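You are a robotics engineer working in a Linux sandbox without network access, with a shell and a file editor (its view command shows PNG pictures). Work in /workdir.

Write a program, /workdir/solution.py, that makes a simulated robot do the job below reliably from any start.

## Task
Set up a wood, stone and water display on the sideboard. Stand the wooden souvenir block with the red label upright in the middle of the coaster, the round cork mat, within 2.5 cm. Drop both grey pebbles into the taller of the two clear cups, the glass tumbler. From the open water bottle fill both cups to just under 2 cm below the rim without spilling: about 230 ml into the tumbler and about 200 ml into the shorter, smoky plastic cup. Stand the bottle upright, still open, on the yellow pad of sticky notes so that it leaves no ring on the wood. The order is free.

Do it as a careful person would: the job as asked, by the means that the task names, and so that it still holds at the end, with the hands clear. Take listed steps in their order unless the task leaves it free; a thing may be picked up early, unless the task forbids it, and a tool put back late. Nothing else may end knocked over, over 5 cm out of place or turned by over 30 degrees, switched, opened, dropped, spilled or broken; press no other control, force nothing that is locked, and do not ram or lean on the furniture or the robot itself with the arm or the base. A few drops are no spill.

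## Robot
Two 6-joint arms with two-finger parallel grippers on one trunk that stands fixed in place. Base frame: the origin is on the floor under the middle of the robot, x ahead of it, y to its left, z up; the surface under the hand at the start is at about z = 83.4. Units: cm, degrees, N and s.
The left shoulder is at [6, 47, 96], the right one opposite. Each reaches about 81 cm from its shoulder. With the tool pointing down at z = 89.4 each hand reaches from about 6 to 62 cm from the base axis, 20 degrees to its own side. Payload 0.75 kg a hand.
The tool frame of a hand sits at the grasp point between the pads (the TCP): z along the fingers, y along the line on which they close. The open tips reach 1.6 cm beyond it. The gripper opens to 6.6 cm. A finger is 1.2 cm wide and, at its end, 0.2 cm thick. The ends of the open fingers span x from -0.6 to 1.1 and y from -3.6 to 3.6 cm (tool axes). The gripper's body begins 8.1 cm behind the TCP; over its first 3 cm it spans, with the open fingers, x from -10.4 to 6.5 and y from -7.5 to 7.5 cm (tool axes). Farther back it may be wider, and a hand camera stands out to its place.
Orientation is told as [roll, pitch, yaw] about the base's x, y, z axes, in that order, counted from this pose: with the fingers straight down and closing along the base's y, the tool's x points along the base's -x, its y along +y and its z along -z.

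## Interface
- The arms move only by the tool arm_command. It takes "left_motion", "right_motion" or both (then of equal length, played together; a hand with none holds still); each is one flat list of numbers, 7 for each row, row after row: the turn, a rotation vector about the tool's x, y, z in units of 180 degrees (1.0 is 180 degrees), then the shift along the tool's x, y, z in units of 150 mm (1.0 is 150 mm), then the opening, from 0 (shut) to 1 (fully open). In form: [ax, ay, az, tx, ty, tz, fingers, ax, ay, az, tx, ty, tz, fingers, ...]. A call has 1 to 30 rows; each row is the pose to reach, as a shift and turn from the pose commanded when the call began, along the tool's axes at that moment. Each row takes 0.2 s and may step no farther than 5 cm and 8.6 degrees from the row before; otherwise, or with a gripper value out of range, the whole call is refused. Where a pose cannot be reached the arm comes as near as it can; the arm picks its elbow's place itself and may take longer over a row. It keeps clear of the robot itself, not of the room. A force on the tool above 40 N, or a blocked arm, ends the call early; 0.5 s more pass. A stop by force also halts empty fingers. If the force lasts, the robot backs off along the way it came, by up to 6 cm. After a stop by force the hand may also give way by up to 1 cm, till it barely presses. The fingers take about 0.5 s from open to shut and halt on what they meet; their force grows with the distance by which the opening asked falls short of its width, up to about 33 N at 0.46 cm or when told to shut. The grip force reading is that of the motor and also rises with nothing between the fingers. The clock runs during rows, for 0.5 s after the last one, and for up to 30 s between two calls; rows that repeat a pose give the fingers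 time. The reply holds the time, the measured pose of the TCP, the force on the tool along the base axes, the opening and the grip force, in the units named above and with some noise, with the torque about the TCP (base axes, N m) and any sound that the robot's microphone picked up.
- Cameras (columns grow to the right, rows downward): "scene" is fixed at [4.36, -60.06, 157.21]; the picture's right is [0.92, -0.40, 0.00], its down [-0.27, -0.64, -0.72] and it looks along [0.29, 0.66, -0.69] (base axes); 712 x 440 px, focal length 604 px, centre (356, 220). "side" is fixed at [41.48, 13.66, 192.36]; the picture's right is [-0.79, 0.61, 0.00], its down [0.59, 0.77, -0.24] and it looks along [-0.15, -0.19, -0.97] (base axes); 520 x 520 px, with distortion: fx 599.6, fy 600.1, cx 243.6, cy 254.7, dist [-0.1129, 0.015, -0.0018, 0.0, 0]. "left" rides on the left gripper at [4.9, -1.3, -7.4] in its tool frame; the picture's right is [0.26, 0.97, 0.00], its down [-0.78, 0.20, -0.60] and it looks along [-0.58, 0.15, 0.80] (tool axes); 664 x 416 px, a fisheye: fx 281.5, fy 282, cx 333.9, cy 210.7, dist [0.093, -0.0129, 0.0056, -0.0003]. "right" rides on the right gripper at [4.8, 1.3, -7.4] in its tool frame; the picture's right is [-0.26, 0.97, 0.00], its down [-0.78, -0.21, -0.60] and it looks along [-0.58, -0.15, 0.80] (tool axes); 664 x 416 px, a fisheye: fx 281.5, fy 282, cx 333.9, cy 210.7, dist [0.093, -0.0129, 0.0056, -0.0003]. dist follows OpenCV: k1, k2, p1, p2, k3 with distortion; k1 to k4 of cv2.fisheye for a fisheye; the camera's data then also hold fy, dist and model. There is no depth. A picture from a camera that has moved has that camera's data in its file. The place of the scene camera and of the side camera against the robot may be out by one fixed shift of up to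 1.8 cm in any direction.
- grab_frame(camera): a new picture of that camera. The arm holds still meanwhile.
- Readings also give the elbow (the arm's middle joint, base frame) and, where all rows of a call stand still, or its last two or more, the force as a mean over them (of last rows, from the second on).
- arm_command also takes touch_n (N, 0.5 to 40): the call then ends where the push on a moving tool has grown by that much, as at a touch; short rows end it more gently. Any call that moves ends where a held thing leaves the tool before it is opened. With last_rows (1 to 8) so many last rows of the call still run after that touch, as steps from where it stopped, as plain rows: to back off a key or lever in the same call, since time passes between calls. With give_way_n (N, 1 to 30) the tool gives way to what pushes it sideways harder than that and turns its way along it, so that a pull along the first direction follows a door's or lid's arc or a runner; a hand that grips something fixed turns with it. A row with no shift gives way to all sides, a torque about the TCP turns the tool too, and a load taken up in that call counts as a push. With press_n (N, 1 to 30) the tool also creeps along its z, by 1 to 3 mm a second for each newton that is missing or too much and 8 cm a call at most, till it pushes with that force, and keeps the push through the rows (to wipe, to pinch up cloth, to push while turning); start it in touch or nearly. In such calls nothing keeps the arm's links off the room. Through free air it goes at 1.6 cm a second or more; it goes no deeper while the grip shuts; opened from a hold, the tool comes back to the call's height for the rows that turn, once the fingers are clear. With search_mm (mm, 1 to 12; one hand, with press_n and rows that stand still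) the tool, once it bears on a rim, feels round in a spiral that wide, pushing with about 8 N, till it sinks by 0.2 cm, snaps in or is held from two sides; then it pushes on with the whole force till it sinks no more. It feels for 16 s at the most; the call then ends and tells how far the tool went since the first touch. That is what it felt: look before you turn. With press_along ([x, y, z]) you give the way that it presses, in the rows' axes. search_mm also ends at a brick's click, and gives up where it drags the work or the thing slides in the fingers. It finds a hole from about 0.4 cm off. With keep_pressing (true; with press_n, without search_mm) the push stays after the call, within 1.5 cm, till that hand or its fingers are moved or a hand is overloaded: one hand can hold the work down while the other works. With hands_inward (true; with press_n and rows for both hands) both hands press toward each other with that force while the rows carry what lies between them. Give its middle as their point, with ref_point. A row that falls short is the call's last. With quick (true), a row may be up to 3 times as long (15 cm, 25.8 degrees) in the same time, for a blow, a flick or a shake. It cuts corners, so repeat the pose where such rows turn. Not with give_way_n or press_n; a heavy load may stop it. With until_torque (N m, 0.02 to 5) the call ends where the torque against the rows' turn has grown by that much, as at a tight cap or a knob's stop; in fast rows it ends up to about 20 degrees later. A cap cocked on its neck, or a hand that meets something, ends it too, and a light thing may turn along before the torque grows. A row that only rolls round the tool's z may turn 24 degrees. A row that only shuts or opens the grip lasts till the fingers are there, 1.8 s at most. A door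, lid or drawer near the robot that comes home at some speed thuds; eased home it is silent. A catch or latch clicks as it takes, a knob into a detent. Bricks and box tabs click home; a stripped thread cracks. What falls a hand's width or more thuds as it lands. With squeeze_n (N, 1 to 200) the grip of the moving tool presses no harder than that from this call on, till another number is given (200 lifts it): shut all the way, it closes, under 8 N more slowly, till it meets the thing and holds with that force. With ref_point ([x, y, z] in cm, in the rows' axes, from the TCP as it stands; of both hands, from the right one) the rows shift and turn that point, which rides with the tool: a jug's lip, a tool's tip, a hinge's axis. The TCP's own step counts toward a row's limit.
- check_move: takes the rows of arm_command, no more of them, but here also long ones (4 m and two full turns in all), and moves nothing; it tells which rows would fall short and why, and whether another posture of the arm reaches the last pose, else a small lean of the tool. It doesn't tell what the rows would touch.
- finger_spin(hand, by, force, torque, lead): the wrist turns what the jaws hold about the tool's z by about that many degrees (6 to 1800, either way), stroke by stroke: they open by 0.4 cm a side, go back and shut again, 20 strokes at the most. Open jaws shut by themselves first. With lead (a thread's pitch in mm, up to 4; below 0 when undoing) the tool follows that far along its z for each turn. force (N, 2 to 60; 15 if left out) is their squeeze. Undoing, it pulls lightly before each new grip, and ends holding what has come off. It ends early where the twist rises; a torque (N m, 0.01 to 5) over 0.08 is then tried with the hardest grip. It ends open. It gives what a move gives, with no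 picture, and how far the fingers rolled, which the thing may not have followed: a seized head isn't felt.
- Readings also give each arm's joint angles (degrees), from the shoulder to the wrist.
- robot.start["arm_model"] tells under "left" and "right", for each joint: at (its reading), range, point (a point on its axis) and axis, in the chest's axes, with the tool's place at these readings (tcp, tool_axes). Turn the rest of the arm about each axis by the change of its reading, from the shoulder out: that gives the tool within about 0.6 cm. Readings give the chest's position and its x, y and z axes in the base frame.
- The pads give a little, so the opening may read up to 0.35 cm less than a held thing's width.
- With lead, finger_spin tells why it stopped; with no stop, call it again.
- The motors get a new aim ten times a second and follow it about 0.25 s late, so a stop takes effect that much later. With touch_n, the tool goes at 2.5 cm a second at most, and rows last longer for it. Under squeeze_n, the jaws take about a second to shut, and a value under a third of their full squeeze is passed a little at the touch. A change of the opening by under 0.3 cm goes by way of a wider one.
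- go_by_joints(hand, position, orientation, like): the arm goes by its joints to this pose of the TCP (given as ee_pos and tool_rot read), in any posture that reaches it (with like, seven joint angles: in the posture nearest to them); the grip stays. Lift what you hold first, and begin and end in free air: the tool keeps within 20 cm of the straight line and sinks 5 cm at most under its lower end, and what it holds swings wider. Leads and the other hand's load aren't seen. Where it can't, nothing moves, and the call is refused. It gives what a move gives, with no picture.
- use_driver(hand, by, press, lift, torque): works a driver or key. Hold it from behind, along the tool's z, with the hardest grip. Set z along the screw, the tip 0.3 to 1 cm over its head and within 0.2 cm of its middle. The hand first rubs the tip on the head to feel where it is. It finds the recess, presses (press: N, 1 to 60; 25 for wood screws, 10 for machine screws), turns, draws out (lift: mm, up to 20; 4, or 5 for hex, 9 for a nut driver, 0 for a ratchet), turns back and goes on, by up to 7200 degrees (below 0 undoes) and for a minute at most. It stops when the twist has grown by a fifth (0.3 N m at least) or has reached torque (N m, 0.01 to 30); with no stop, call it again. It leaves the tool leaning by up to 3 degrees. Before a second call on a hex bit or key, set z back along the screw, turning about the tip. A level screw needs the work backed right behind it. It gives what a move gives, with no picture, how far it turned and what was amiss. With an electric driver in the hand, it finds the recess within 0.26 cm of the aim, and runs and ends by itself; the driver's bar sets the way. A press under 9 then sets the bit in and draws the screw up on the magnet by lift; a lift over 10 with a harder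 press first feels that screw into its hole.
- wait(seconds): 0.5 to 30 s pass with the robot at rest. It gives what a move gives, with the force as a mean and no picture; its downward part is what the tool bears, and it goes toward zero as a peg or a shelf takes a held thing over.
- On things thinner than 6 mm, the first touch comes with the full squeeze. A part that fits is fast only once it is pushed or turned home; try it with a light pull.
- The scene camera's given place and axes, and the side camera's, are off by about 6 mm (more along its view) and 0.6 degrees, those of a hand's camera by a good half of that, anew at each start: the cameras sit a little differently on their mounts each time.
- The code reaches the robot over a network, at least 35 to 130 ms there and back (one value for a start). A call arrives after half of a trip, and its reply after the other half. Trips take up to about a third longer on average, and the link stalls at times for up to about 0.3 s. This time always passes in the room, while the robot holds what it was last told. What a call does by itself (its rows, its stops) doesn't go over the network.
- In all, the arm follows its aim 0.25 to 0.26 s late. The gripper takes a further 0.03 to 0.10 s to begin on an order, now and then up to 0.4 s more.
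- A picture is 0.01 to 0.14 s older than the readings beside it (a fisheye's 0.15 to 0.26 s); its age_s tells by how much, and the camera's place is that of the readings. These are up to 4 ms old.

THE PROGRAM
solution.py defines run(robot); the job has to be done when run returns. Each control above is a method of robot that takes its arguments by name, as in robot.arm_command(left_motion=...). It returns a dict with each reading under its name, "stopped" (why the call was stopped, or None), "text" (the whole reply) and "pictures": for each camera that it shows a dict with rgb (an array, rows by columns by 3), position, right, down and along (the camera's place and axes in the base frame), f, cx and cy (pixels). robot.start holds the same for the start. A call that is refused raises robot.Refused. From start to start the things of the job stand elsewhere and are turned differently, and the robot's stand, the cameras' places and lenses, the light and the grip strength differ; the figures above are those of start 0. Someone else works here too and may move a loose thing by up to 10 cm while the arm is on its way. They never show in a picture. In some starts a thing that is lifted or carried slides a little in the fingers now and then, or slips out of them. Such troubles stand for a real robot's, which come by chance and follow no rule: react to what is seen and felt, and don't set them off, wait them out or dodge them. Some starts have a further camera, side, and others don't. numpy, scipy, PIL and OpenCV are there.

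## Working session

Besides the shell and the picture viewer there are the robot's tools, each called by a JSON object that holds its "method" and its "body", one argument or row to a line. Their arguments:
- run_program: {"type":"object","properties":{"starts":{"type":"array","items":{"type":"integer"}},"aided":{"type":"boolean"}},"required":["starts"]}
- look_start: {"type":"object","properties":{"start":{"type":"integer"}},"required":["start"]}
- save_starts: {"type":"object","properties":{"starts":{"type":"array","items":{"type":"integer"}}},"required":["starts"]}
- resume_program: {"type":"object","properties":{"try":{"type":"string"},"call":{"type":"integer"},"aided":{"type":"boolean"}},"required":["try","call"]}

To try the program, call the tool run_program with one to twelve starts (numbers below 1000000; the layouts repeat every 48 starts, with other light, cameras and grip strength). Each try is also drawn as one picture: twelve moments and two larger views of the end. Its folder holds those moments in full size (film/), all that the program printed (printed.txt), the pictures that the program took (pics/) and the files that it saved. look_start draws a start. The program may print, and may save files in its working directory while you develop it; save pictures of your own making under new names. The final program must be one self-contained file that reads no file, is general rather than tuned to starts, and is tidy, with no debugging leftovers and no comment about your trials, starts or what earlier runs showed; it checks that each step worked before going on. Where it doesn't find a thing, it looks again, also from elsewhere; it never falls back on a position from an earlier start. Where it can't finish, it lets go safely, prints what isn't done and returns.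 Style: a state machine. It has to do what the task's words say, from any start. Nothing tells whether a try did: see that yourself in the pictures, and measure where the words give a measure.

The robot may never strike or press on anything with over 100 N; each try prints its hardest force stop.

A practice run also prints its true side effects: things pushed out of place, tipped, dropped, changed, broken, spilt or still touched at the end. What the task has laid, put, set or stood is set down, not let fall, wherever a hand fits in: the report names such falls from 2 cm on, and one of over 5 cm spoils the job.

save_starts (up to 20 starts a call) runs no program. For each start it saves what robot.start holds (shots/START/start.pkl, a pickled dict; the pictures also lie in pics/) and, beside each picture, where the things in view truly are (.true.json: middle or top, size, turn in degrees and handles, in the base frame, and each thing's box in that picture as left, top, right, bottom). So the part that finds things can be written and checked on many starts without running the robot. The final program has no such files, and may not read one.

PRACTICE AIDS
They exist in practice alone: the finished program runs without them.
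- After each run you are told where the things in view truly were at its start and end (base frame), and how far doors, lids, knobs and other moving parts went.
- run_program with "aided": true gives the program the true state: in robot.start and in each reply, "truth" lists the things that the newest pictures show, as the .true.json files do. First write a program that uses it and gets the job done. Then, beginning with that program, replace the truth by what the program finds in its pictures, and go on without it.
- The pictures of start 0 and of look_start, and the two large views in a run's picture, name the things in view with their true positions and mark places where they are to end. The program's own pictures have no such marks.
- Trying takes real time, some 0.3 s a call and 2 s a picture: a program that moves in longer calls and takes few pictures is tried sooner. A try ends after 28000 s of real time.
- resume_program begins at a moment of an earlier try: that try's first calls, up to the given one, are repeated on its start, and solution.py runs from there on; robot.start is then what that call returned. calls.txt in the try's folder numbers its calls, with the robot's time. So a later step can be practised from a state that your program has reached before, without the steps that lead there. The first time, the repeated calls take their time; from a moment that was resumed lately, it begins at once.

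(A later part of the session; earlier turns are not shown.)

```bash
cd /workdir; cat src/40_shapes.py src/50_plan.py
```

```text
# ---------------------------------------------------------------- what the things look like

BRIGHTER = np.array([1.2, 1.2, 0.6])
REDDER = np.array([4.0, -4.0, 0.0])
YELLOWER = np.array([1.5, 1.5, -3.0])
WARMER = np.array([3.0, 0.0, -3.0])


def ring(radius, height, count, opaque=False):
    """A level circle as points, tangents and the ways from which they can be seen."""
    points, tangents = circle(radius, height, count)
    return points, tangents, np.cross(tangents, UP) * opaque


def face(corners, normal, spacing):
    points, tangents = polyline(corners, spacing, closed=True)
    return points, tangents, np.tile(np.array(normal, float), (len(points), 1))


def level_corners(half_x, half_y, height):
    return [(half_x * i, half_y * j, height) for i, j in ((-1, -1), (1, -1), (1, 1), (-1, 1))]


def front_corners(x, right, left, low, high):
    return [(x, right, low), (x, left, low), (x, left, high), (x, right, high)]


def box(y, half_x, half_y, low, high, spacing):
    """The top and the sides of a box."""
    bottom, top = (np.array(level_corners(half_x, half_y, height)) + [0, y, 0] for height in (low, high))
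    return [face(top, UP, spacing)] + [face([bottom[k - 1], bottom[k], top[k], top[k - 1]],
                                            np.cross(top[k] - top[k - 1], UP), spacing) for k in range(4)]


def border(corners, spacing=1.5):
    return polyline(corners, spacing, closed=True)[0]


def dots(radius, height, count=12):
    return circle(radius, height, count)[0]


class Shape:
    """A thing's edges and contrasts in its own frame. A pose is x, y and the turn about the vertical.

    curves: edges fixed on the thing. profiles: heights and radii of round parts, whose outline depends on the view.
    contrasts: pairs of points, the way in which the first differ in colour from the second, and whence that shows.
    period: the turn after which it looks the same, or 0 for a round thing.
    """

    def __init__(self, curves, profiles=(), contrasts=(), period=0.0, spacing=0.9):
        self.curves, self.period = joined(*curves), period
        self.contrasts = [(*contrast, UP)[:4] for contrast in contrasts]
        pieces = [polyline([(r, 0, h) for h, r in profile], spacing) for profile in profiles]
        self.slopes = joined(*pieces) if pieces else None
        self.middle = UP * np.concatenate([part[0][:, 2] for part in curves + pieces]).mean()

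    def contours(self, poses, eye):
        """Points, tangents and visibility of the edges, for each pose, as seen from a place."""
        origins = np.c_[poses[:, :2], np.full(len(poses), TABLE)][:, None]
        spin = np.swapaxes(about(2, poses[:, 2]), 1, 2)
        points, tangents, normals = (part @ spin for part in self.curves)
        points = points + origins
        seen = ((eye - points) * normals).sum(-1) >= 0
        if self.slopes is None:
            return points, tangents, seen
        (radius, _, height), (flare, _, rise) = self.slopes[0].T, self.slopes[1].T
        to_eye = eye - origins
        distance = np.hypot(to_eye[..., 0], to_eye[..., 1]) + 1e-6
        toward = to_eye * [1, 1, 0] / distance[..., None]
        cosine = (radius + flare / rise * (to_eye[..., 2] - height)) / distance
        sine = np.sqrt(np.maximum(1 - cosine ** 2, 0))
        points, tangents, seen = [points], [tangents], [seen]
        for hand in (-1, 1):
            outward = toward * cosine[..., None] + hand * np.cross(UP, toward) * sine[..., None]
            points.append(origins + outward * radius[:, None] + UP * height[:, None])
            tangents.append(outward * flare[:, None] + UP * rise[:, None])
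            seen.append(sine > 0.3)
        return np.concatenate(points, 1), np.concatenate(tangents, 1), np.concatenate(seen, 1)

    def likeness(self, views, poses, slack, edges=True):
        """About 0 where the views show nothing of the kind, up to 1 where they show the thing within slack of a pose."""
        sums, counts = np.zeros((2, len(poses))), np.zeros((2, len(poses)))
        origins = np.c_[poses[:, :2], np.full(len(poses), TABLE)]
        for view in views:
            camera = view.camera
            ranges = np.linalg.norm(origins + self.middle - camera.place, axis=1)
            centres = camera.pixels(origins + self.middle)
            near = np.flatnonzero((ranges < SIGHT_RANGE) & (np.abs(centres - camera.centre) < camera.centre + 60).all(1))
            spread = np.clip(np.round(2 * slack * camera.focal[0] / np.median(ranges[near])) / 2, 1.2, 6) if len(near) else 0
            for part in np.array_split(near, len(near) // 1500 + 1) if len(near) else ():
                if edges:
                    points, tangents, seen = self.contours(poses[part], camera.place)
                    uv, normals = camera.outline(points, tangents)
                    shares = (seen & view.shows(uv)) / np.maximum(seen.sum(1, keepdims=True), 1)
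                    sums[0, part] += (edge_agreement(view.field(spread), uv, normals) * shares).sum(1)
                    counts[0, part] += shares.sum(1)
                spin = np.swapaxes(about(2, poses[part, 2]), 1, 2)
                facing = [(unit(camera.place - origins[part]) * (whence @ spin)).sum(1) > 0.2 for *_, whence in self.contrasts]
                for (inner, outer, way, _), faces in zip(self.contrasts, facing):
                    a, b = (camera.pixels(points @ spin + origins[part, None]) for points in (inner, outer))
                    shares = (view.shows(a) & view.shows(b)) * (faces / np.maximum(sum(facing), 1) / len(inner))[:, None]
                    sums[1, part] += (np.tanh((sample(view.colours, a) - sample(view.colours, b)) @ way) * shares).sum(1)
                    counts[1, part] += shares.sum(1)
        means = sums / (counts + 0.2 * np.sqrt(len(views)))
        return means[1] if not edges else means.mean(0) if self.contrasts else means[0]


SIGHT_RANGE = 58.0
TUMBLER_RIM, CUP_RIM = (9.2, 3.88), (7.5, 3.7)
BOTTLE_PROFILE = [(0.6, 3.15), (13.2, 3.15), (14.3, 2.95), (18.9, 1.28)]
BOTTLE_HEIGHT, MOUTH_RADIUS = 21.3, 1.15
COASTER_HEIGHT, PAD_HEIGHT, PEBBLE_HEIGHT = 0.6, 1.0, 1.3
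HEADSTOCK_Y = -3.9

SHAPES = {
    "coaster": Shape([ring(4.97, 0.5, 40)], contrasts=[(dots(4.2, 0.6), dots(5.9, 0.3), BRIGHTER),
                                                       (dots(2.5, 0.6), dots(6.5, 0.3), BRIGHTER)]),
    "pad": Shape([face(level_corners(3.8, 3.8, 0.75), UP, 0.8)], period=np.pi / 2,
                 contrasts=[(dots(3.0, 1.0), dots(6.2, 0.5), BRIGHTER), (dots(2.2, 1.0), dots(6.6, 0.5), BRIGHTER)]),
    "block": Shape([*box(0, 2.5, 5, 0, 4, 1.1), face(front_corners(-2.5, -4.6, 4.6, 0.4, 3.6), (-1, 0, 0), 1.2),
                    *box(HEADSTOCK_Y, 0.5, 1.15, 8.4, 12.5, 1.4)],
                   period=2 * np.pi,
                   contrasts=[(border(front_corners(-2.5, -3.6, 3.6, 1.4, 2.6)), border(level_corners(0.6, 3.6, 4)) - [1.3, 0, 0], REDDER, np.array([-1.0, 0, 0])),
                              (border(level_corners(1.8, 4.3, 4), 2.2), border(level_corners(1.8, 4.3, 4), 2.2) * [3.0, 1.7, 0.5], BRIGHTER)]),
    "tumbler": Shape([ring(TUMBLER_RIM[1], TUMBLER_RIM[0], 44), ring(3.4, 0.1, 24, opaque=True)],
                     [[(1.0, 3.55), (8.6, 3.9)]]),
    "cup": Shape([ring(CUP_RIM[1], CUP_RIM[0], 36), ring(3.2, 0.1, 24, opaque=True)], [[(0.6, 3.25), (7.2, 3.72)]]),
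    "bottle": Shape([ring(3.15, 6.6, 24, opaque=True), ring(3.15, 11.3, 24, opaque=True), ring(2.9, 0.2, 20, opaque=True),
                     ring(1.55, 19.85, 16, opaque=True), ring(1.55, 20.2, 16, opaque=True)], [BOTTLE_PROFILE]),
    "pebble": Shape([ring(1.05, 0.65, 16)]),
    "lid": Shape([ring(1.55, 1.0, 20)], contrasts=[(dots(0.9, 1.3), dots(2.8, 0.6), YELLOWER)]),
    "wall": Shape([face([(0, -16, 0), (0, 16, 0)], UP, 1.0)],
                  contrasts=[(border([(3, -16, 0), (3, 16, 0)]), border([(-1.2, -16, 0), (-1.2, 16, 0)]), BRIGHTER)]),
    "lamp": Shape([face(front_corners(0, -0.7, 0.7, 2, 30), (0, 0, 0), 1.5)],
                  contrasts=[(border([(0, y, 2), (0, y, 30)]), border([(0, 0, 2), (0, 0, 30)]), BRIGHTER) for y in (-2.2, 2.2)]),
    "trophy": Shape([ring(2.95, 3.0, 16)], [[(0.3, 3.0), (2.6, 3.0)], [(4.0, 1.8), (7.0, 0.55), (9.5, 0.85), (11.0, 0.4), (15.0, 0.4)]],
                    contrasts=[(dots(1.0, 17.3, 8), dots(3.2, 17.3, 8), YELLOWER), (dots(1.0, 4.6, 8), dots(3.0, 4.6, 8), YELLOWER)]),
    "chest": Shape([face(front_corners(-6.75, -11, 11, 0.2, 12), (0, 0, 0), 1.2)],
                   contrasts=[(border(front_corners(-6.75, -9.5, 9.5, 2, 10.5), 3), border(front_corners(-6.75, -9.5, 9.5, 2, 10.5), 3) * [1, 1.35, 1.9] - [0, 0, 5.6], REDDER)]),
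}


def peaks(poses, scores, apart, count):
    """The best poses that lie apart from each other."""
    chosen, scores = [], scores.copy()
    for _ in range(count):
        chosen.append(poses[np.argmax(scores)])
        scores[np.hypot(*(poses[:, :2] - chosen[-1][:2]).T) < apart] = -np.inf
    return chosen


def search(shape, views, places, count=6, yaw=None):
    """The likeliest poses of a thing near the places, and near a yaw if one is given, with their likeness."""
    turns = np.arange(0, shape.period - 0.01, np.pi / 12) if yaw is None else yaw + span(np.pi / 4, np.pi / 12)
    if shape.period:
        coarse = places[::3]
        poses = np.c_[np.repeat(coarse, len(turns[::2]), 0), np.tile(turns[::2], len(coarse))]
        seeds = peaks(poses, shape.likeness(views, poses, 0, edges=False), 3.0, count)
    else:
        poses = np.c_[places, np.zeros(len(places))]
        seeds = peaks(poses, shape.likeness(views, poses, 0.33), 2.5, count)
    found = []
    for pose in seeds:
        if shape.period:
            poses = [pose[0], pose[1], 0] + grid(span(1.5, 0.5), span(1.5, 0.5), turns)
            pose = poses[np.argmax(shape.likeness(views, poses, 0.38))]
        poses = pose + grid(span(0.6, 0.15), span(0.6, 0.15), span(0.13, 0.045) if shape.period else [0.0])
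        scores = shape.likeness(views, poses, 0.16)
        found.append((float(scores.max()), poses[np.argmax(scores)]))
    return sorted(found, key=lambda entry: -entry[0])


def fit(shape, view, origin, axes, pivot, doubt, reach):
    """Lay a thing's edges on those of one picture. Gives its origin and axes as that hand sees them.

    doubt: how far it may be turned about the pivot (radians) and shifted, and moved and turned on its own base.
    reach: how far from the guess its edges may lie, in cm.
    """
    scale = np.repeat(doubt, (3, 3, 2, 1))

    def posed(x):
        swing, shift, (dx, dy, spin) = turn(x[:3] * scale[:3]), x[3:6] * scale[3:6], x[6:] * scale[6:]
        return pivot + swing @ (origin + axes @ [dx, dy, 0] - pivot) + shift, swing @ axes @ about(2, spin)

    x = np.zeros(9)
    distance = np.linalg.norm(origin + axes @ shape.middle - view.camera.place)
    for pixels in np.geomspace(max(reach * view.camera.focal[0] / distance, 3.0), 2.0, 5):
        camera = view.within(*posed(x)).camera
        points, tangents, seen = (part[0] for part in shape.contours(np.zeros((1, 3)), camera.place))
        uv, normals = camera.outline(points, tangents)
        seen = seen & view.shows(uv)
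        points, uv, normals, steps = points[seen] - TABLE * UP, uv[seen], normals[seen], span(pixels, 0.25)
        if len(points) < 6:
            break
        strength = edge_strength(view.tensor, uv[:, None] + normals[:, None] * steps[:, None], normals[:, None])
        best = (np.sqrt(strength) * np.exp(-0.5 * (steps / pixels) ** 2)).argmax(1)
        found = uv + normals * steps[best, None]
        weight = np.minimum(strength.max(1) / 0.03, 1) * (best > 0) * (best < len(steps) - 1)

        def misfit(x):
            place, spin = posed(x)
            errors = ((view.camera.pixels(place + points @ spin.T) - found) * normals).sum(1) / max(pixels / 3, 1.0)
            return np.r_[0.6 * weight * errors / np.sqrt(1 + errors ** 2 / 3), x]

        x = least_squares(misfit, x, max_nfev=10).x
    return posed(x)


def best_fit(shape, view, guesses, pivot, doubt, reach):
    """Likeness, origin and axes of the best of the fits from several guesses. The first guess is favoured."""
    frames = [fit(shape, view, *guess, pivot, doubt, reach) for guess in guesses]
    scores = np.array([shape.likeness([view.within(*frame)], np.zeros((1, 3)), 0.1)[0] for frame in frames])
    best = int(np.argmax(scores + 0.05 * (np.arange(len(scores)) == 0)))
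    return scores[best], *frames[best]
# ---------------------------------------------------------------- obstacles and routes

class Trouble(Exception):
    """A step did not work as it should."""


def prism(x=0.0, y=0.0, half_x=0.0, half_y=0.0, radius=0.0, top=0.0, bottom=-99.0):
    """An upright solid over a rectangle that is widened by a radius."""
    return [x, y, half_x, half_y, radius, bottom, top]


SOLIDS = {
    "coaster": [prism(radius=5.0, top=COASTER_HEIGHT)],
    "pad": [prism(half_x=3.8, half_y=3.8, top=PAD_HEIGHT)],
    "lid": [prism(radius=1.6, top=1.3)],
    "pebble": [prism(radius=1.3, top=PEBBLE_HEIGHT)],
    "block": [prism(half_x=2.5, half_y=5.0, top=4.0), prism(y=0.9, half_y=2.0, radius=0.5, bottom=4.0, top=8.6),
              prism(y=HEADSTOCK_Y, half_y=2.3, radius=0.6, bottom=4.0, top=12.5)],
    "tumbler": [prism(radius=4.0, top=TUMBLER_RIM[0])],
    "cup": [prism(radius=3.8, top=CUP_RIM[0])],
    "bottle": [prism(radius=3.2, top=15.0), prism(radius=2.6, bottom=10.0, top=17.5),
               prism(radius=1.8, bottom=10.0, top=BOTTLE_HEIGHT)],
    "trophy": [prism(radius=3.0, top=3.5), prism(radius=2.0, top=19.4)],
    # The chest, its knobs, the lens and the body of the camera on it, and the room of the ship beside it.
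    "chest": [prism(half_x=6.9, half_y=11.2, top=12.6), prism(x=-7.4, half_y=3.0, radius=1.1, top=10.0),
              prism(x=-4.0, y=-5.4, half_x=3.9, half_y=3.6, top=20.0),
              prism(x=0.5, y=-4.4, half_x=3.5, half_y=6.5, top=22.7),
              prism(y=26.0, half_x=7.0, half_y=12.0, top=41.0), prism(y=48.0, half_x=12.6, half_y=24.0, top=41.0)],
    # The wall behind the sideboard's back edge, and the picture that hangs on it.
    "wall": [prism(x=51.0, half_x=50.0, half_y=200.0, top=200.0),
             prism(x=47.0, half_x=50.0, half_y=200.0, bottom=32.0, top=200.0)],
    "lamp": [prism(x=4.0, half_x=7.0, radius=1.5, top=200.0)],
}

# Balls (x, y, z, radius in tool axes) that fill a held thing, in its own frame.
BOTTLE_BALLS = np.array([(0, 0, 3.2, 3.2), (0, 0, 6.5, 3.3), (0, 0, 10, 3.3), (0, 0, 13.2, 3.2), (0, 0, 16.2, 2.3),
                         (0, 0, 18.3, 1.6), (0, 0, 20.1, 1.6)] + [(*p[:2], 1.0, 1.0) for p in dots(2.3, 0, 8)])
BLOCK_BALLS = np.array([(x, y, z, 1.1) for x in (-1.6, 1.6) for y in (-4.1, 0, 4.1) for z in (1.1, 3.0)]
                       + [(0, HEADSTOCK_Y + y, 10.5, 2.0) for y in (-1.3, 1.3)] + [(0, 0.9, 6.3, 2.4)])
NO_BALLS = np.zeros((0, 4))
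LOAD_BALLS = {"bottle": BOTTLE_BALLS, "block": BLOCK_BALLS}


def placed_balls(name, origin, axes):
    balls = LOAD_BALLS.get(name, NO_BALLS)
    return np.c_[origin + balls[:, :3] @ axes.T, balls[:, 3]]


def gripper_balls(side, opening):
    """Balls in tool axes that fill a hand: the two fingertips first."""
    fingers = [(x, way * (opening / 2 + y), z, r) for x, y, z, r in
               ((0.45, 0.2, 1.0, 0.7), (0.3, 0.6, -0.8, 1.1), (0, 1.2, -3.0, 1.7), (0, 1.5, -5.6, 2.4)) for way in (-1, 1)]
    rail = [(x, y, -9.1, 1.7) for x in (-1.3, 1.3) for y in (-6.0, -3.0, 0, 3.0, 6.0)]
    lens = 1.3 if side == "right" else -1.3
    rest = [(-8.7, 0, -11.5, 3.0), (-4.5, 0, -11.5, 2.5), (4.7, lens, -8.8, 2.2),
            (0, 0, -13.0, 3.6), (0, 0, -16.5, 3.6), (0, 0, -WRIST_TO_TCP, 4.0)]
    return np.array(fingers + rail + rest)


class Body:
    """An arm with its hand and load as balls. Fingertips and load may come down to the sideboard."""

    def __init__(self, side, opening, load=NO_BALLS):
        hand = gripper_balls(side, opening)
        self.side, self.balls = side, np.vstack([hand, load])
        self.shares = np.linspace(0.15, 1, 7)[:, None]
        self.radii = np.r_[self.balls[:, 3], np.linspace(3.8, 5.5, 7), [5.0] * 3]
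        self.leeway = np.zeros(len(self.radii))
        self.leeway[:4], self.leeway[len(hand):len(self.balls)] = 3.0, 1.0

    def centres(self, joints):
        tcp, axes, elbow = forward(self.side, joints)
        hand = tcp[..., None, :] + self.balls[:, :3] @ np.swapaxes(axes, -1, -2)
        wrist, elbow = (tcp - WRIST_TO_TCP * axes[..., 2])[..., None, :], elbow[..., None, :]
        upper = elbow + (SHOULDERS[self.side] - elbow) * np.array([[0.25], [0.5], [0.75]])
        return np.concatenate([hand, wrist + (elbow - wrist) * self.shares, upper], -2)

    def room(self, joints):
        """The balls that the arm fills at one posture or at several."""
        centres = self.centres(joints)
        return np.c_[centres.reshape(-1, 3), np.resize(self.radii, centres.shape[:-1]).ravel()]


class Obstacles:
    """The known things as solids, and balls that stand for the other arm. A vague thing may be anywhere near."""

    def __init__(self, places, balls=NO_BALLS, vague=None):
        self.solids, self.balls = [], balls
        for name, (x, y, yaw) in places.items():
            cos, sin = np.cos(yaw), np.sin(yaw)
            for dx, dy, half_x, half_y, radius, bottom, top in SOLIDS[kind_of(name)]:
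                self.solids.append((x + cos * dx - sin * dy, y + sin * dx + cos * dy, cos, sin, half_x, half_y,
                                    radius + 10.0 * (name == vague), bottom, top))

    def distance(self, points):
        x, y, z = np.moveaxis(np.asarray(points - TABLE * UP, np.float32), -1, 0).copy()
        nearest = np.full(x.shape, 99.0, np.float32)
        for cx, cy, cos, sin, half_x, half_y, radius, bottom, top in np.array(self.solids, np.float32):
            u = np.abs((x - cx) * cos + (y - cy) * sin) - half_x
            v = np.abs((y - cy) * cos - (x - cx) * sin) - half_y
            flat = np.hypot(np.maximum(u, 0), np.maximum(v, 0)) + np.minimum(np.maximum(u, v), 0) - radius
            upright = np.maximum(z - top, bottom - z)
            nearest = np.minimum(nearest, np.hypot(np.maximum(flat, 0), np.maximum(upright, 0))
                                 + np.minimum(np.maximum(flat, upright), 0))
        for bx, by, bz, radius in np.array(self.balls - [0, 0, TABLE, 0], np.float32):
            nearest = np.minimum(nearest, np.sqrt((x - bx) ** 2 + (y - by) ** 2 + (z - bz) ** 2) - radius)
        return nearest

    def gap(self, body, joints):
        """How far an arm stays from everything."""
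        centres = body.centres(joints)
        return (np.minimum(self.distance(centres), centres[..., 2] - TABLE + body.leeway) - body.radii).min(-1)


def kind_of(name):
    return name.split()[0]


def strain(gap, spare, wanted=3.0):
    """What a pose costs by being near to things or to the arm's limits; over 100 where it will not do."""
    return (np.maximum(wanted - gap, 0) ** 2 + 30 * np.maximum(0.8 - gap, 0) + 100 * (gap < 0.1)
            + np.maximum(14 - spare, 0) ** 2 / 40 + 1000 * (spare < 2))


def jumps(joints):
    """Whether a joint would have to swing round between poses that follow each other."""
    return (np.abs(np.diff(joints, axis=-2)) > 1.3).any((-1, -2))


def rate(body, obstacles, places, axes, bend):
    """Joint angles and cost of candidates, each a row of tool poses."""
    joints, spare = inverse(body.side, places, np.broadcast_to(axes, places.shape + (3,)), bend)
    costs = np.full(len(joints), 2000.0)
    fine = (spare.min(1) >= 2) & ~jumps(joints)
    if fine.any():
        each = strain(obstacles.gap(body, joints[fine]), spare[fine])
        costs[fine] = 0.7 * each.max(1) + 0.3 * each.mean(1)
    return joints, costs


def plan_route(body, obstacles, start, goal, solve, jitter, wanted, low=0.0):
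    """Joint angles along a short and clear way between two states, which solve turns into joints and spare degrees.

    The way has two corners, which are drawn at random and improved. With low, height costs too.
    """
    def ways(corners, steps):
        ends = np.broadcast_to(start, corners[:, 0].shape), corners[:, 0], corners[:, 1], np.broadcast_to(goal, corners[:, 0].shape)
        share = (np.arange(steps) / steps)[:, None]
        legs = [a[:, None] + (b - a)[:, None] * share for a, b in zip(ends[:-1], ends[1:])]
        return solve(np.concatenate(legs + [ends[-1][:, None]], 1))

    def judge(corners, steps):
        joints, spare = ways(corners, steps)
        tcp, gap = forward(body.side, joints)[0], obstacles.gap(body, joints)
        length = np.linalg.norm(np.diff(tcp, axis=1), axis=2) + 8 * np.linalg.norm(np.diff(joints, axis=1), axis=2)
        floor = np.minimum(gap[:, 0], gap[:, -1]).clip(max=0.8) - 0.25
        fine = (gap.min(1) >= floor) & (spare.min(1) >= min(0, spare[0, 0]) - 1) & ~jumps(joints)
        toll = 0.3 * np.minimum(strain(gap, spare, wanted), 200) + low * np.maximum(tcp[..., 2] - tcp[:, :1, 2], 0)
        return (length * (1 + (toll[:, 1:] + toll[:, :-1]) / 2)).sum(1) + 1000 * ~fine, fine, joints, gap

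    chance = np.random.default_rng(0)
    best = np.array([start + (goal - start) * share for share in (1 / 3, 2 / 3)])
    _, fine, joints, gap = judge(best[None], 30)
    if fine[0] and gap.min() >= wanted:
        return joints[0]
    for rounds in ((1.0, 0.6, 0.3, 0.15), (2.0, 1.5, 1.0, 0.5, 0.25, 0.12)):
        for scale in rounds:
            draws = chance.normal(size=(120, 2, len(start))) * 0.7 + chance.normal(size=(120, 1, len(start))) * 0.7
            corners = best + draws * jitter * scale * (np.arange(120) > 0)[:, None, None]
            best = corners[np.argmin(judge(corners, 12)[0])]
        _, fine, joints, _ = judge(best[None], 30)
        if fine[0]:
            return joints[0]
    raise Trouble(f"no clear way for the {body.side} arm")
```

```bash
cd /workdir; cat src/55_scene.py src/60_hand.py
```

```text
# ---------------------------------------------------------------- where the things are

FOOTPRINTS = {"coaster": 5.0, "block": 2.5, "trophy": 3.0, "chest": 6.5, "bottle": 3.2, "tumbler": 3.4, "cup": 3.2,
              "pad": 3.8, "lid": 1.6, "pebble": 1.1}
LEAST_LIKENESS = {"coaster": 0.5, "block": 0.42, "trophy": 0.3, "chest": 0.35, "bottle": 0.3, "tumbler": 0.28,
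                  "cup": 0.28, "pad": 0.35, "lid": 0.4, "pebble": 0.22, "wall": 0.2, "lamp": 0.3}
LEAST_CLOSE_LIKENESS = {"coaster": 0.4, "block": 0.4, "bottle": 0.4, "tumbler": 0.36, "cup": 0.36, "pad": 0.4, "pebble": 0.38}
SUPPORTS = {"block": ("coaster", COASTER_HEIGHT), "bottle": ("pad", PAD_HEIGHT)}
NEEDED = ("coaster", "block", "bottle", "tumbler", "cup", "pad", "pebble 1", "pebble 2")
STANDING_DOUBT = (0.012, 0.3, 0.6, 0.08)


class Scene:
    """The things' poses on the sideboard, as far as the pictures have told."""

    def __init__(self):
        self.places = {}

    def without(self, *names):
        return {name: pose for name, pose in self.places.items() if name not in names}

    def base_of(self, name, pose):
        """How high over the sideboard a thing stands at a pose."""
        support, height = SUPPORTS.get(name, (None, 0.0))
        return height if support in self.places and flat_distance(pose, self.places[support]) < 3.5 else 0.0

    def frame(self, name):
        pose = self.places[name]
        return on_table(pose, self.base_of(name, pose)), about(2, pose[2])

    def candidates(self, name, views, places, yaw=None):
        """Likeness and pose of what looks like a thing near these places and overlaps no other thing."""
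        kind = kind_of(name)
        stacked = [each for thing, (support, _) in SUPPORTS.items() if name in (thing, support) for each in (thing, support)]
        others = Obstacles(self.without(name, *stacked))

        def has_room(xy):
            return others.distance(np.c_[xy, np.full(len(xy), TABLE + 0.2)]) > FOOTPRINTS[kind] - 0.9

        found = search(SHAPES[kind], views, places[has_room(places)], 6, yaw)
        return [(score, pose) for score, pose in found if score > LEAST_LIKENESS[kind] and has_room(pose[None, :2])[0]]

    def survey(self, views):
        """Find everything afresh, the plainest things first."""
        self.places = {}
        self.find_along("wall", views, grid(np.arange(40, 90, 0.25), [-25.0]))
        area = grid(np.arange(20, self.places.get("wall", [76])[0], 0.6), np.arange(-62, 50, 0.6))
        for name in ("coaster", "block", "trophy", "chest", "bottle", "tumbler", "cup", "pad", "lid", "pebble 1", "pebble 2"):
            found = self.candidates(name, views, area)
            if found:
                self.places[name] = found[0][1]
        if "wall" in self.places:
            rightmost = min(pose[1] for pose in self.places.values())
            self.find_along("lamp", views, grid(self.places["wall"][0] - np.arange(9, 4, -0.5), np.arange(rightmost - 3, -85, -0.3)))

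    def find_along(self, name, views, places):
        """Put a fixture at the first of these places that looks nearly as much like it as any."""
        poses = np.c_[places, np.zeros(len(places))]
        scores = SHAPES[name].likeness(views, poses, 0.3)
        if scores.max() > LEAST_LIKENESS[name]:
            self.places[name] = poses[np.argmax(scores > 0.78 * scores.max())]

    def around(self, name, reach):
        steps = grid(span(reach, 0.6), span(reach, 0.6))
        return self.places[name][:2] + steps[np.hypot(*steps.T) <= reach]

    def put(self, name, origin, axes):
        self.places[name] = np.r_[origin[:2], np.radians(heading_of(axes[:, 0]))]

    def refind(self, name, views, reach, unturned=False):
        """Look for a thing in views within reach of where it was. Tells whether it was found."""
        pose, found = self.places[name], []
        yaw = pose[2] if unturned and name == "block" else None
        for base in {0.0, self.base_of(name, pose)}:
            raised = [view.within(on_table([0, 0], base), np.eye(3)) for view in views]
            found += self.candidates(name, raised, self.around(name, reach), yaw)
        if found:
            self.places[name] = max(found, key=lambda entry: entry[0])[1]
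        return bool(found)

    def spot(self, name, view):
        """A thing's origin and axes as a hand sees them, if the view shows it about where it should be."""
        shape, (origin, axes) = SHAPES[kind_of(name)], self.frame(name)
        steps = span(7.0 if name == "block" else 1.5, 0.5)
        poses = [np.zeros(3)] + [pose for _, pose in search(shape, [view.within(origin, axes)], grid(steps, steps), 2, 0)]
        guesses = [(origin + axes @ [x, y, 0], axes @ about(2, yaw)) for x, y, yaw in poses]
        score, *frame = best_fit(shape, view, guesses, view.tcp, STANDING_DOUBT, 0.4)
        return frame if score > LEAST_CLOSE_LIKENESS[kind_of(name)] else None

    def pebbles_inside(self, view):
        """How many pebbles a view from above shows on the tumbler's bottom."""
        origin, axes = self.spot("tumbler", view) or self.frame("tumbler")
        views = [view.within(origin + INSIDES["tumbler"][0][0] * UP, axes)]
        poses = grid(span(2.6, 0.2), span(2.6, 0.2), [0.0])
        poses = poses[np.hypot(poses[:, 0], poses[:, 1]) < 2.6]
        best = peaks(poses, SHAPES["pebble"].likeness(views, poses, 0.12), 1.6, 2)
        return int((SHAPES["pebble"].likeness(views, np.array(best), 0.12) > 0.34).sum())
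# ---------------------------------------------------------------- a hand

HELD_DOUBT = (0.06, 0.7, 0.1, 0.02)


def reading_axes(angles):
    return Rotation.from_euler("xyz", angles, degrees=True).as_matrix() @ TOOL_DOWN


def lengths_along(places, axes, step, swing):
    """The running length of a row of poses, in steps of so many cm or degrees."""
    turns = np.degrees(np.linalg.norm(turn_of(axes[1:] @ np.swapaxes(axes[:-1], 1, 2)), axis=1))
    return np.r_[0, np.cumsum(np.maximum(np.linalg.norm(np.diff(places, axis=0), axis=1) / step, turns / swing) + 1e-6)]


class Hand:
    """One arm, moved by its true joint angles: the readings plus the offsets that the survey finds."""

    def __init__(self, robot, side):
        self.robot, self.side = robot, side
        self.offsets = np.zeros(6)
        self.note(robot.start)
        self.aim = self.readings.copy()
        self.target = self.readings.copy()
        self.opening = FULL_OPENING
        self.load, self.grip, self.held_width = None, None, 0.0
        self.way_out, self.way_in, self.halted = [], [], False
        camera, axes = Camera(robot.start["pictures"][side]), reading_axes(robot.start[side + "_tool_rot"])
        self.told_mount = camera.posed(axes.T @ (camera.place - robot.start[side + "_ee_pos"]), axes.T @ camera.axes)
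        self.mount = calibrate_mount(self.told_mount, robot.start["pictures"][side]["rgb"])

    def note(self, reply):
        self.time = float(reply["t"])
        self.readings = np.radians(np.delete(reply[self.side + "_joint angles"], 2))
        self.width = float(reply[self.side + "_grip_width"])
        self.force = np.array(reply[self.side + "_wrist_force"], float)

    @property
    def joints(self):
        return self.readings + self.offsets

    @property
    def bend(self):
        return 1 if self.joints[4] > 0 else -1

    @property
    def pose(self):
        return forward(self.side, self.joints)[:2]

    @property
    def goal(self):
        return forward(self.side, self.target)[:2]

    @property
    def body(self):
        return Body(self.side, self.width, placed_balls(self.load, *self.grip) if self.load else NO_BALLS)

    @property
    def room(self):
        return self.body.room(self.joints)

    def grasp(self, name, origin, axes, width, force):
        """Shut the fingers on a thing at a pose, which should leave them within a range of widths."""
        self.set_fingers(0.0, squeeze_n=force)
        if not width[0] < self.width < width[1]:
            raise Trouble(f"the fingers found no hold on the {name}")
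        tcp, tool = self.pose
        self.load, self.grip, self.held_width = name, (tool.T @ (origin - tcp), tool.T @ axes), self.width
        self.way_in, self.way_out = self.way_out, []

    def release(self, opening):
        self.load = None
        self.set_fingers(opening)

    @property
    def holds(self):
        return self.load is not None and self.width > 0.6 * self.held_width

    def tool_for(self, origin, axes):
        """The tool poses that bring the held thing to these poses."""
        tool = axes @ self.grip[1].T
        return origin - tool @ self.grip[0], tool

    def held_pose(self):
        tcp, tool = self.pose
        return tcp + tool @ self.grip[0], tool @ self.grip[1]

    @property
    def tilt(self):
        return tilt_of(self.held_pose()[1])

    def check_grip(self, view):
        """Learn from a view, its own or the other hand's, how the held thing has slid or turned in the fingers."""
        tcp, tool = (view.tcp, view.tool) if view.side == self.side else self.pose
        origin, axes = tcp + tool @ self.grip[0], tool @ self.grip[1]
        guesses = [(origin - slide * axes[:, 2], axes) for slide in (0.0, 0.8, 1.6, 2.4)]
        score, origin, axes = best_fit(SHAPES[self.load], view, guesses, tcp, HELD_DOUBT, 0.6)
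        if score > LEAST_CLOSE_LIKENESS[self.load]:
            self.grip = tool.T @ (origin - tcp), tool.T @ axes

    def command(self, aims, **options):
        """One call through these joint aims."""
        place, axes, _ = forward(self.side, self.aim)
        places, turns, _ = forward(self.side, aims)
        rows = np.c_[turn_of(axes.T @ turns) / np.pi, (places - place) @ axes / 15,
                     np.full(len(aims), self.opening / FULL_OPENING)]
        reply = self.robot.arm_command(**{self.side + "_motion": rows.ravel().tolist()}, **options)
        self.note(reply)
        self.aim = aims[-1]
        stop = reply["stopped"] or ("a pose was out of reach" if "out of reach" in reply["text"] else None)
        if stop:
            self.aim, self.target, self.halted = self.readings.copy(), self.joints, True
            raise Trouble(f"the {self.side} arm stopped: {stop}")
        if self.load and not self.holds:
            raise Trouble(f"the {self.load} slipped out of the fingers")

    def follow(self, path, step=4.5, swing=8.0, keep_trim=True):
        """Move smoothly along true joint angles by at most so many cm and degrees a row."""
        trim = self.aim - self.target + self.offsets
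        path = np.vstack([self.target, path])
        fading = np.ones(len(path)) if keep_trim else np.linspace(1, 0, len(path))
        aims = path - self.offsets + trim * fading[:, None]
        length = lengths_along(*forward(self.side, aims)[:2], step, swing)
        calls = int(np.ceil(1.4 * length[-1] / 28))
        rows = int(np.ceil(1.4 * length[-1] / calls))
        time = np.arange(1, rows + 1) / rows
        eased = time - 0.35 * np.sin(2 * np.pi * time) / (2 * np.pi)
        for call in range(calls):
            marks = (call + eased) / calls * length[-1]
            self.target = np.array([np.interp(marks[-1], length, joint) for joint in path.T])
            self.command(np.array([np.interp(marks, length, joint) for joint in aims.T]).T)

    def solve(self, place, axes):
        joints, spare = inverse(self.side, place, axes, self.bend)
        if spare.min() < -3:
            raise Trouble(f"the {self.side} arm cannot reach there")
        return joints

    def line(self, place, axes=None, **pace):
        """Move the tool straight to a pose."""
        start, start_axes = self.goal
        share = np.linspace(0, 1, 21)[1:, None]
        turns = turn(share * turn_of((start_axes if axes is None else axes) @ start_axes.T))
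        self.follow(self.solve(start + share * (place - start), turns @ start_axes), **pace)

    def shift(self, by, **pace):
        self.line(self.goal[0] + by, **pace)

    def catch_up(self, share):
        """Let the next move make up for a share of what the soft joints trail behind their target."""
        self.target = self.target + share * np.clip(self.joints - self.target, -0.04, 0.04)

    def settle(self, within=0.2, tries=4):
        target, (goal, goal_axes) = self.target, self.goal
        for _ in range(tries):
            place, axes = self.pose
            if np.linalg.norm(place - goal) < within and np.linalg.norm(turn_of(axes @ goal_axes.T)) < within / 14:
                break
            self.catch_up(0.8)
            self.follow(target[None], step=0.8)

    def touch_down(self, place, axes, early):
        """Lower the tool until its fingertips or its load bear lightly, at a place or up to so much above it.

        The joints' friction also holds the tool for a while, so a halt well above the place has to last longer.
        """
        self.line(place + (early + 0.4) * UP, axes, step=1.0)
        friction, height, stuck = max(self.force[2], 7.0), early, 0.0
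        self.settle(0.3, 2)
        while height > -4.0:
            before = np.array([self.pose[0][2], forward(self.side, self.aim)[0][2]])
            self.catch_up(0.3)
            self.line(place + height * UP, axes)
            sunk, pushed = before - [self.pose[0][2], forward(self.side, self.aim)[0][2]]
            stuck = 0.0 if sunk > 0.6 * pushed else stuck + pushed - sunk
            enough = np.interp(self.pose[0][2] - place[2], [0.6, 1.6], [0.7, 2.8])
            if (stuck > enough and self.force[2] > 7.5) or (stuck > 0.2 and self.force[2] > friction + 9):
                self.shift(min(stuck, 1.6) * UP)
                return
            height -= 0.25 if stuck else 0.4
        raise Trouble(f"the {self.side} hand found nothing to bear on")

    def rise(self, height, obstacles):
        """Go straight up to a height over the sideboard, or as far as the arm and the room allow."""
        place, axes = self.goal
        places = place + np.arange(1.0, TABLE + height - place[2])[:, None] * UP
        if len(places):
            joints, spare = inverse(self.side, places, np.broadcast_to(axes, places.shape + (3,)), self.bend)
            floor = min(obstacles.gap(self.body, self.target), 2.0) - 0.3
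            fine = np.cumprod((spare > 3) & (obstacles.gap(self.body, joints) > floor)).astype(bool)
            if fine.any():
                self.follow(joints[fine], step=2.0)

    def back_out(self):
        while self.way_out:
            self.line(*self.way_out.pop(0), step=1.5)

    def travel(self, joints, obstacles):
        """Take the empty hand to a posture by a clear way."""
        def solve(q):
            return q, np.degrees(np.minimum(q - JOINT_RANGES[:, 0], JOINT_RANGES[:, 1] - q).min(-1))

        def solve_bent(q):
            return q, np.minimum(solve(q)[1], np.degrees(q[..., 4] * self.bend - 0.15))

        same_bend = joints[4] * self.bend > 0
        path = plan_route(self.body, obstacles, self.target, joints, solve_bent if same_bend else solve,
                          np.radians([14, 14, 14, 16, 20, 20]), 5.0)
        straight = np.flatnonzero(np.abs(path[:, 4]) < 0.2)
        if not same_bend:
            first, last = max(straight[0] - 1, 0), min(straight[-1] + 1, len(path) - 1)
            self.follow(path[:first + 1], keep_trim=False)
            self.take_posture(path[last])
            path = path[last:]
        self.follow(path, keep_trim=False)

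    def take_posture(self, joints):
        """Go by the joints: this passes the straight wrist, which rows cannot, and makes the commanded pose known."""
        aim = joints - self.offsets
        place, axes, _ = forward(self.side, aim)
        reply = self.robot.go_by_joints(
            hand=self.side, position=place.tolist(), like=np.insert(np.degrees(aim), 2, 0.0).tolist(),
            orientation=Rotation.from_matrix(axes @ TOOL_DOWN).as_euler("xyz", degrees=True).tolist())
        self.note(reply)
        if reply["stopped"] or np.abs(self.readings - aim).max() > 0.15:
            self.aim, self.target, self.halted = self.readings.copy(), self.joints, True
            raise Trouble(f"the {self.side} arm did not take its posture")
        self.aim, self.target, self.halted = aim, joints, False

    def carry(self, place, axes, obstacles, **pace):
        """Take the held thing to a tool pose by a clear and low way, tilting it no further than at either end."""
        def state_of(tcp, tool):
            thing = tool @ self.grip[1]
            lean = np.cross(UP, thing[:, 2])
            tilt = unit(lean) * np.arctan2(np.linalg.norm(lean), thing[2, 2])
            return np.r_[tcp, tilt[:2], np.radians(heading_of((turn(-tilt) @ thing)[:, 0]))]

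        def solve(states):
            tilts = turn((states[..., 3:] * [1, 1, 0]).reshape(-1, 3)).reshape(states.shape[:-1] + (3, 3))
            return inverse(self.side, states[..., :3], tilts @ about(2, states[..., 5]) @ self.grip[1].T, self.bend)

        start, goal = state_of(*self.goal), state_of(place, axes)
        goal[5] = start[5] + (goal[5] - start[5] + np.pi) % (2 * np.pi) - np.pi
        self.follow(plan_route(self.body, obstacles, start, goal, solve, np.array([5, 5, 5, 0, 0, 0.25]), 3.5, 0.04),
                    **pace)

    def set_fingers(self, opening, **options):
        """Open or shut the fingers and wait until they are at rest."""
        if opening != self.opening:
            self.opening, before = opening, -1.0
            while abs(self.width - before) > 0.06 and abs(self.width - opening) > 0.1:
                before = self.width
                self.command(np.array([self.aim] * 2), **options)

    def rest(self, seconds):
        self.command(np.array([self.aim] * max(round((seconds - 0.5) / 0.2), 1)))

    def look(self, still=True):
        """A picture, by default after the arm has come to rest."""
        if still:
            self.rest(0.7)
        return self.view_of(self.robot.grab_frame(camera=self.side)["pictures"][self.side])

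    def view_of(self, picture):
        camera = Camera(picture)
        tool = camera.axes @ self.told_mount.axes.T
        readings = inverse(self.side, camera.place - tool @ self.told_mount.place, tool, self.bend)[0]
        mask = finger_mask(self.mount, self.width, 4)
        view = View(self.side, readings, self.mount, np.ascontiguousarray(picture["rgb"]), mask)
        view.locate(self.offsets)
        return view
```

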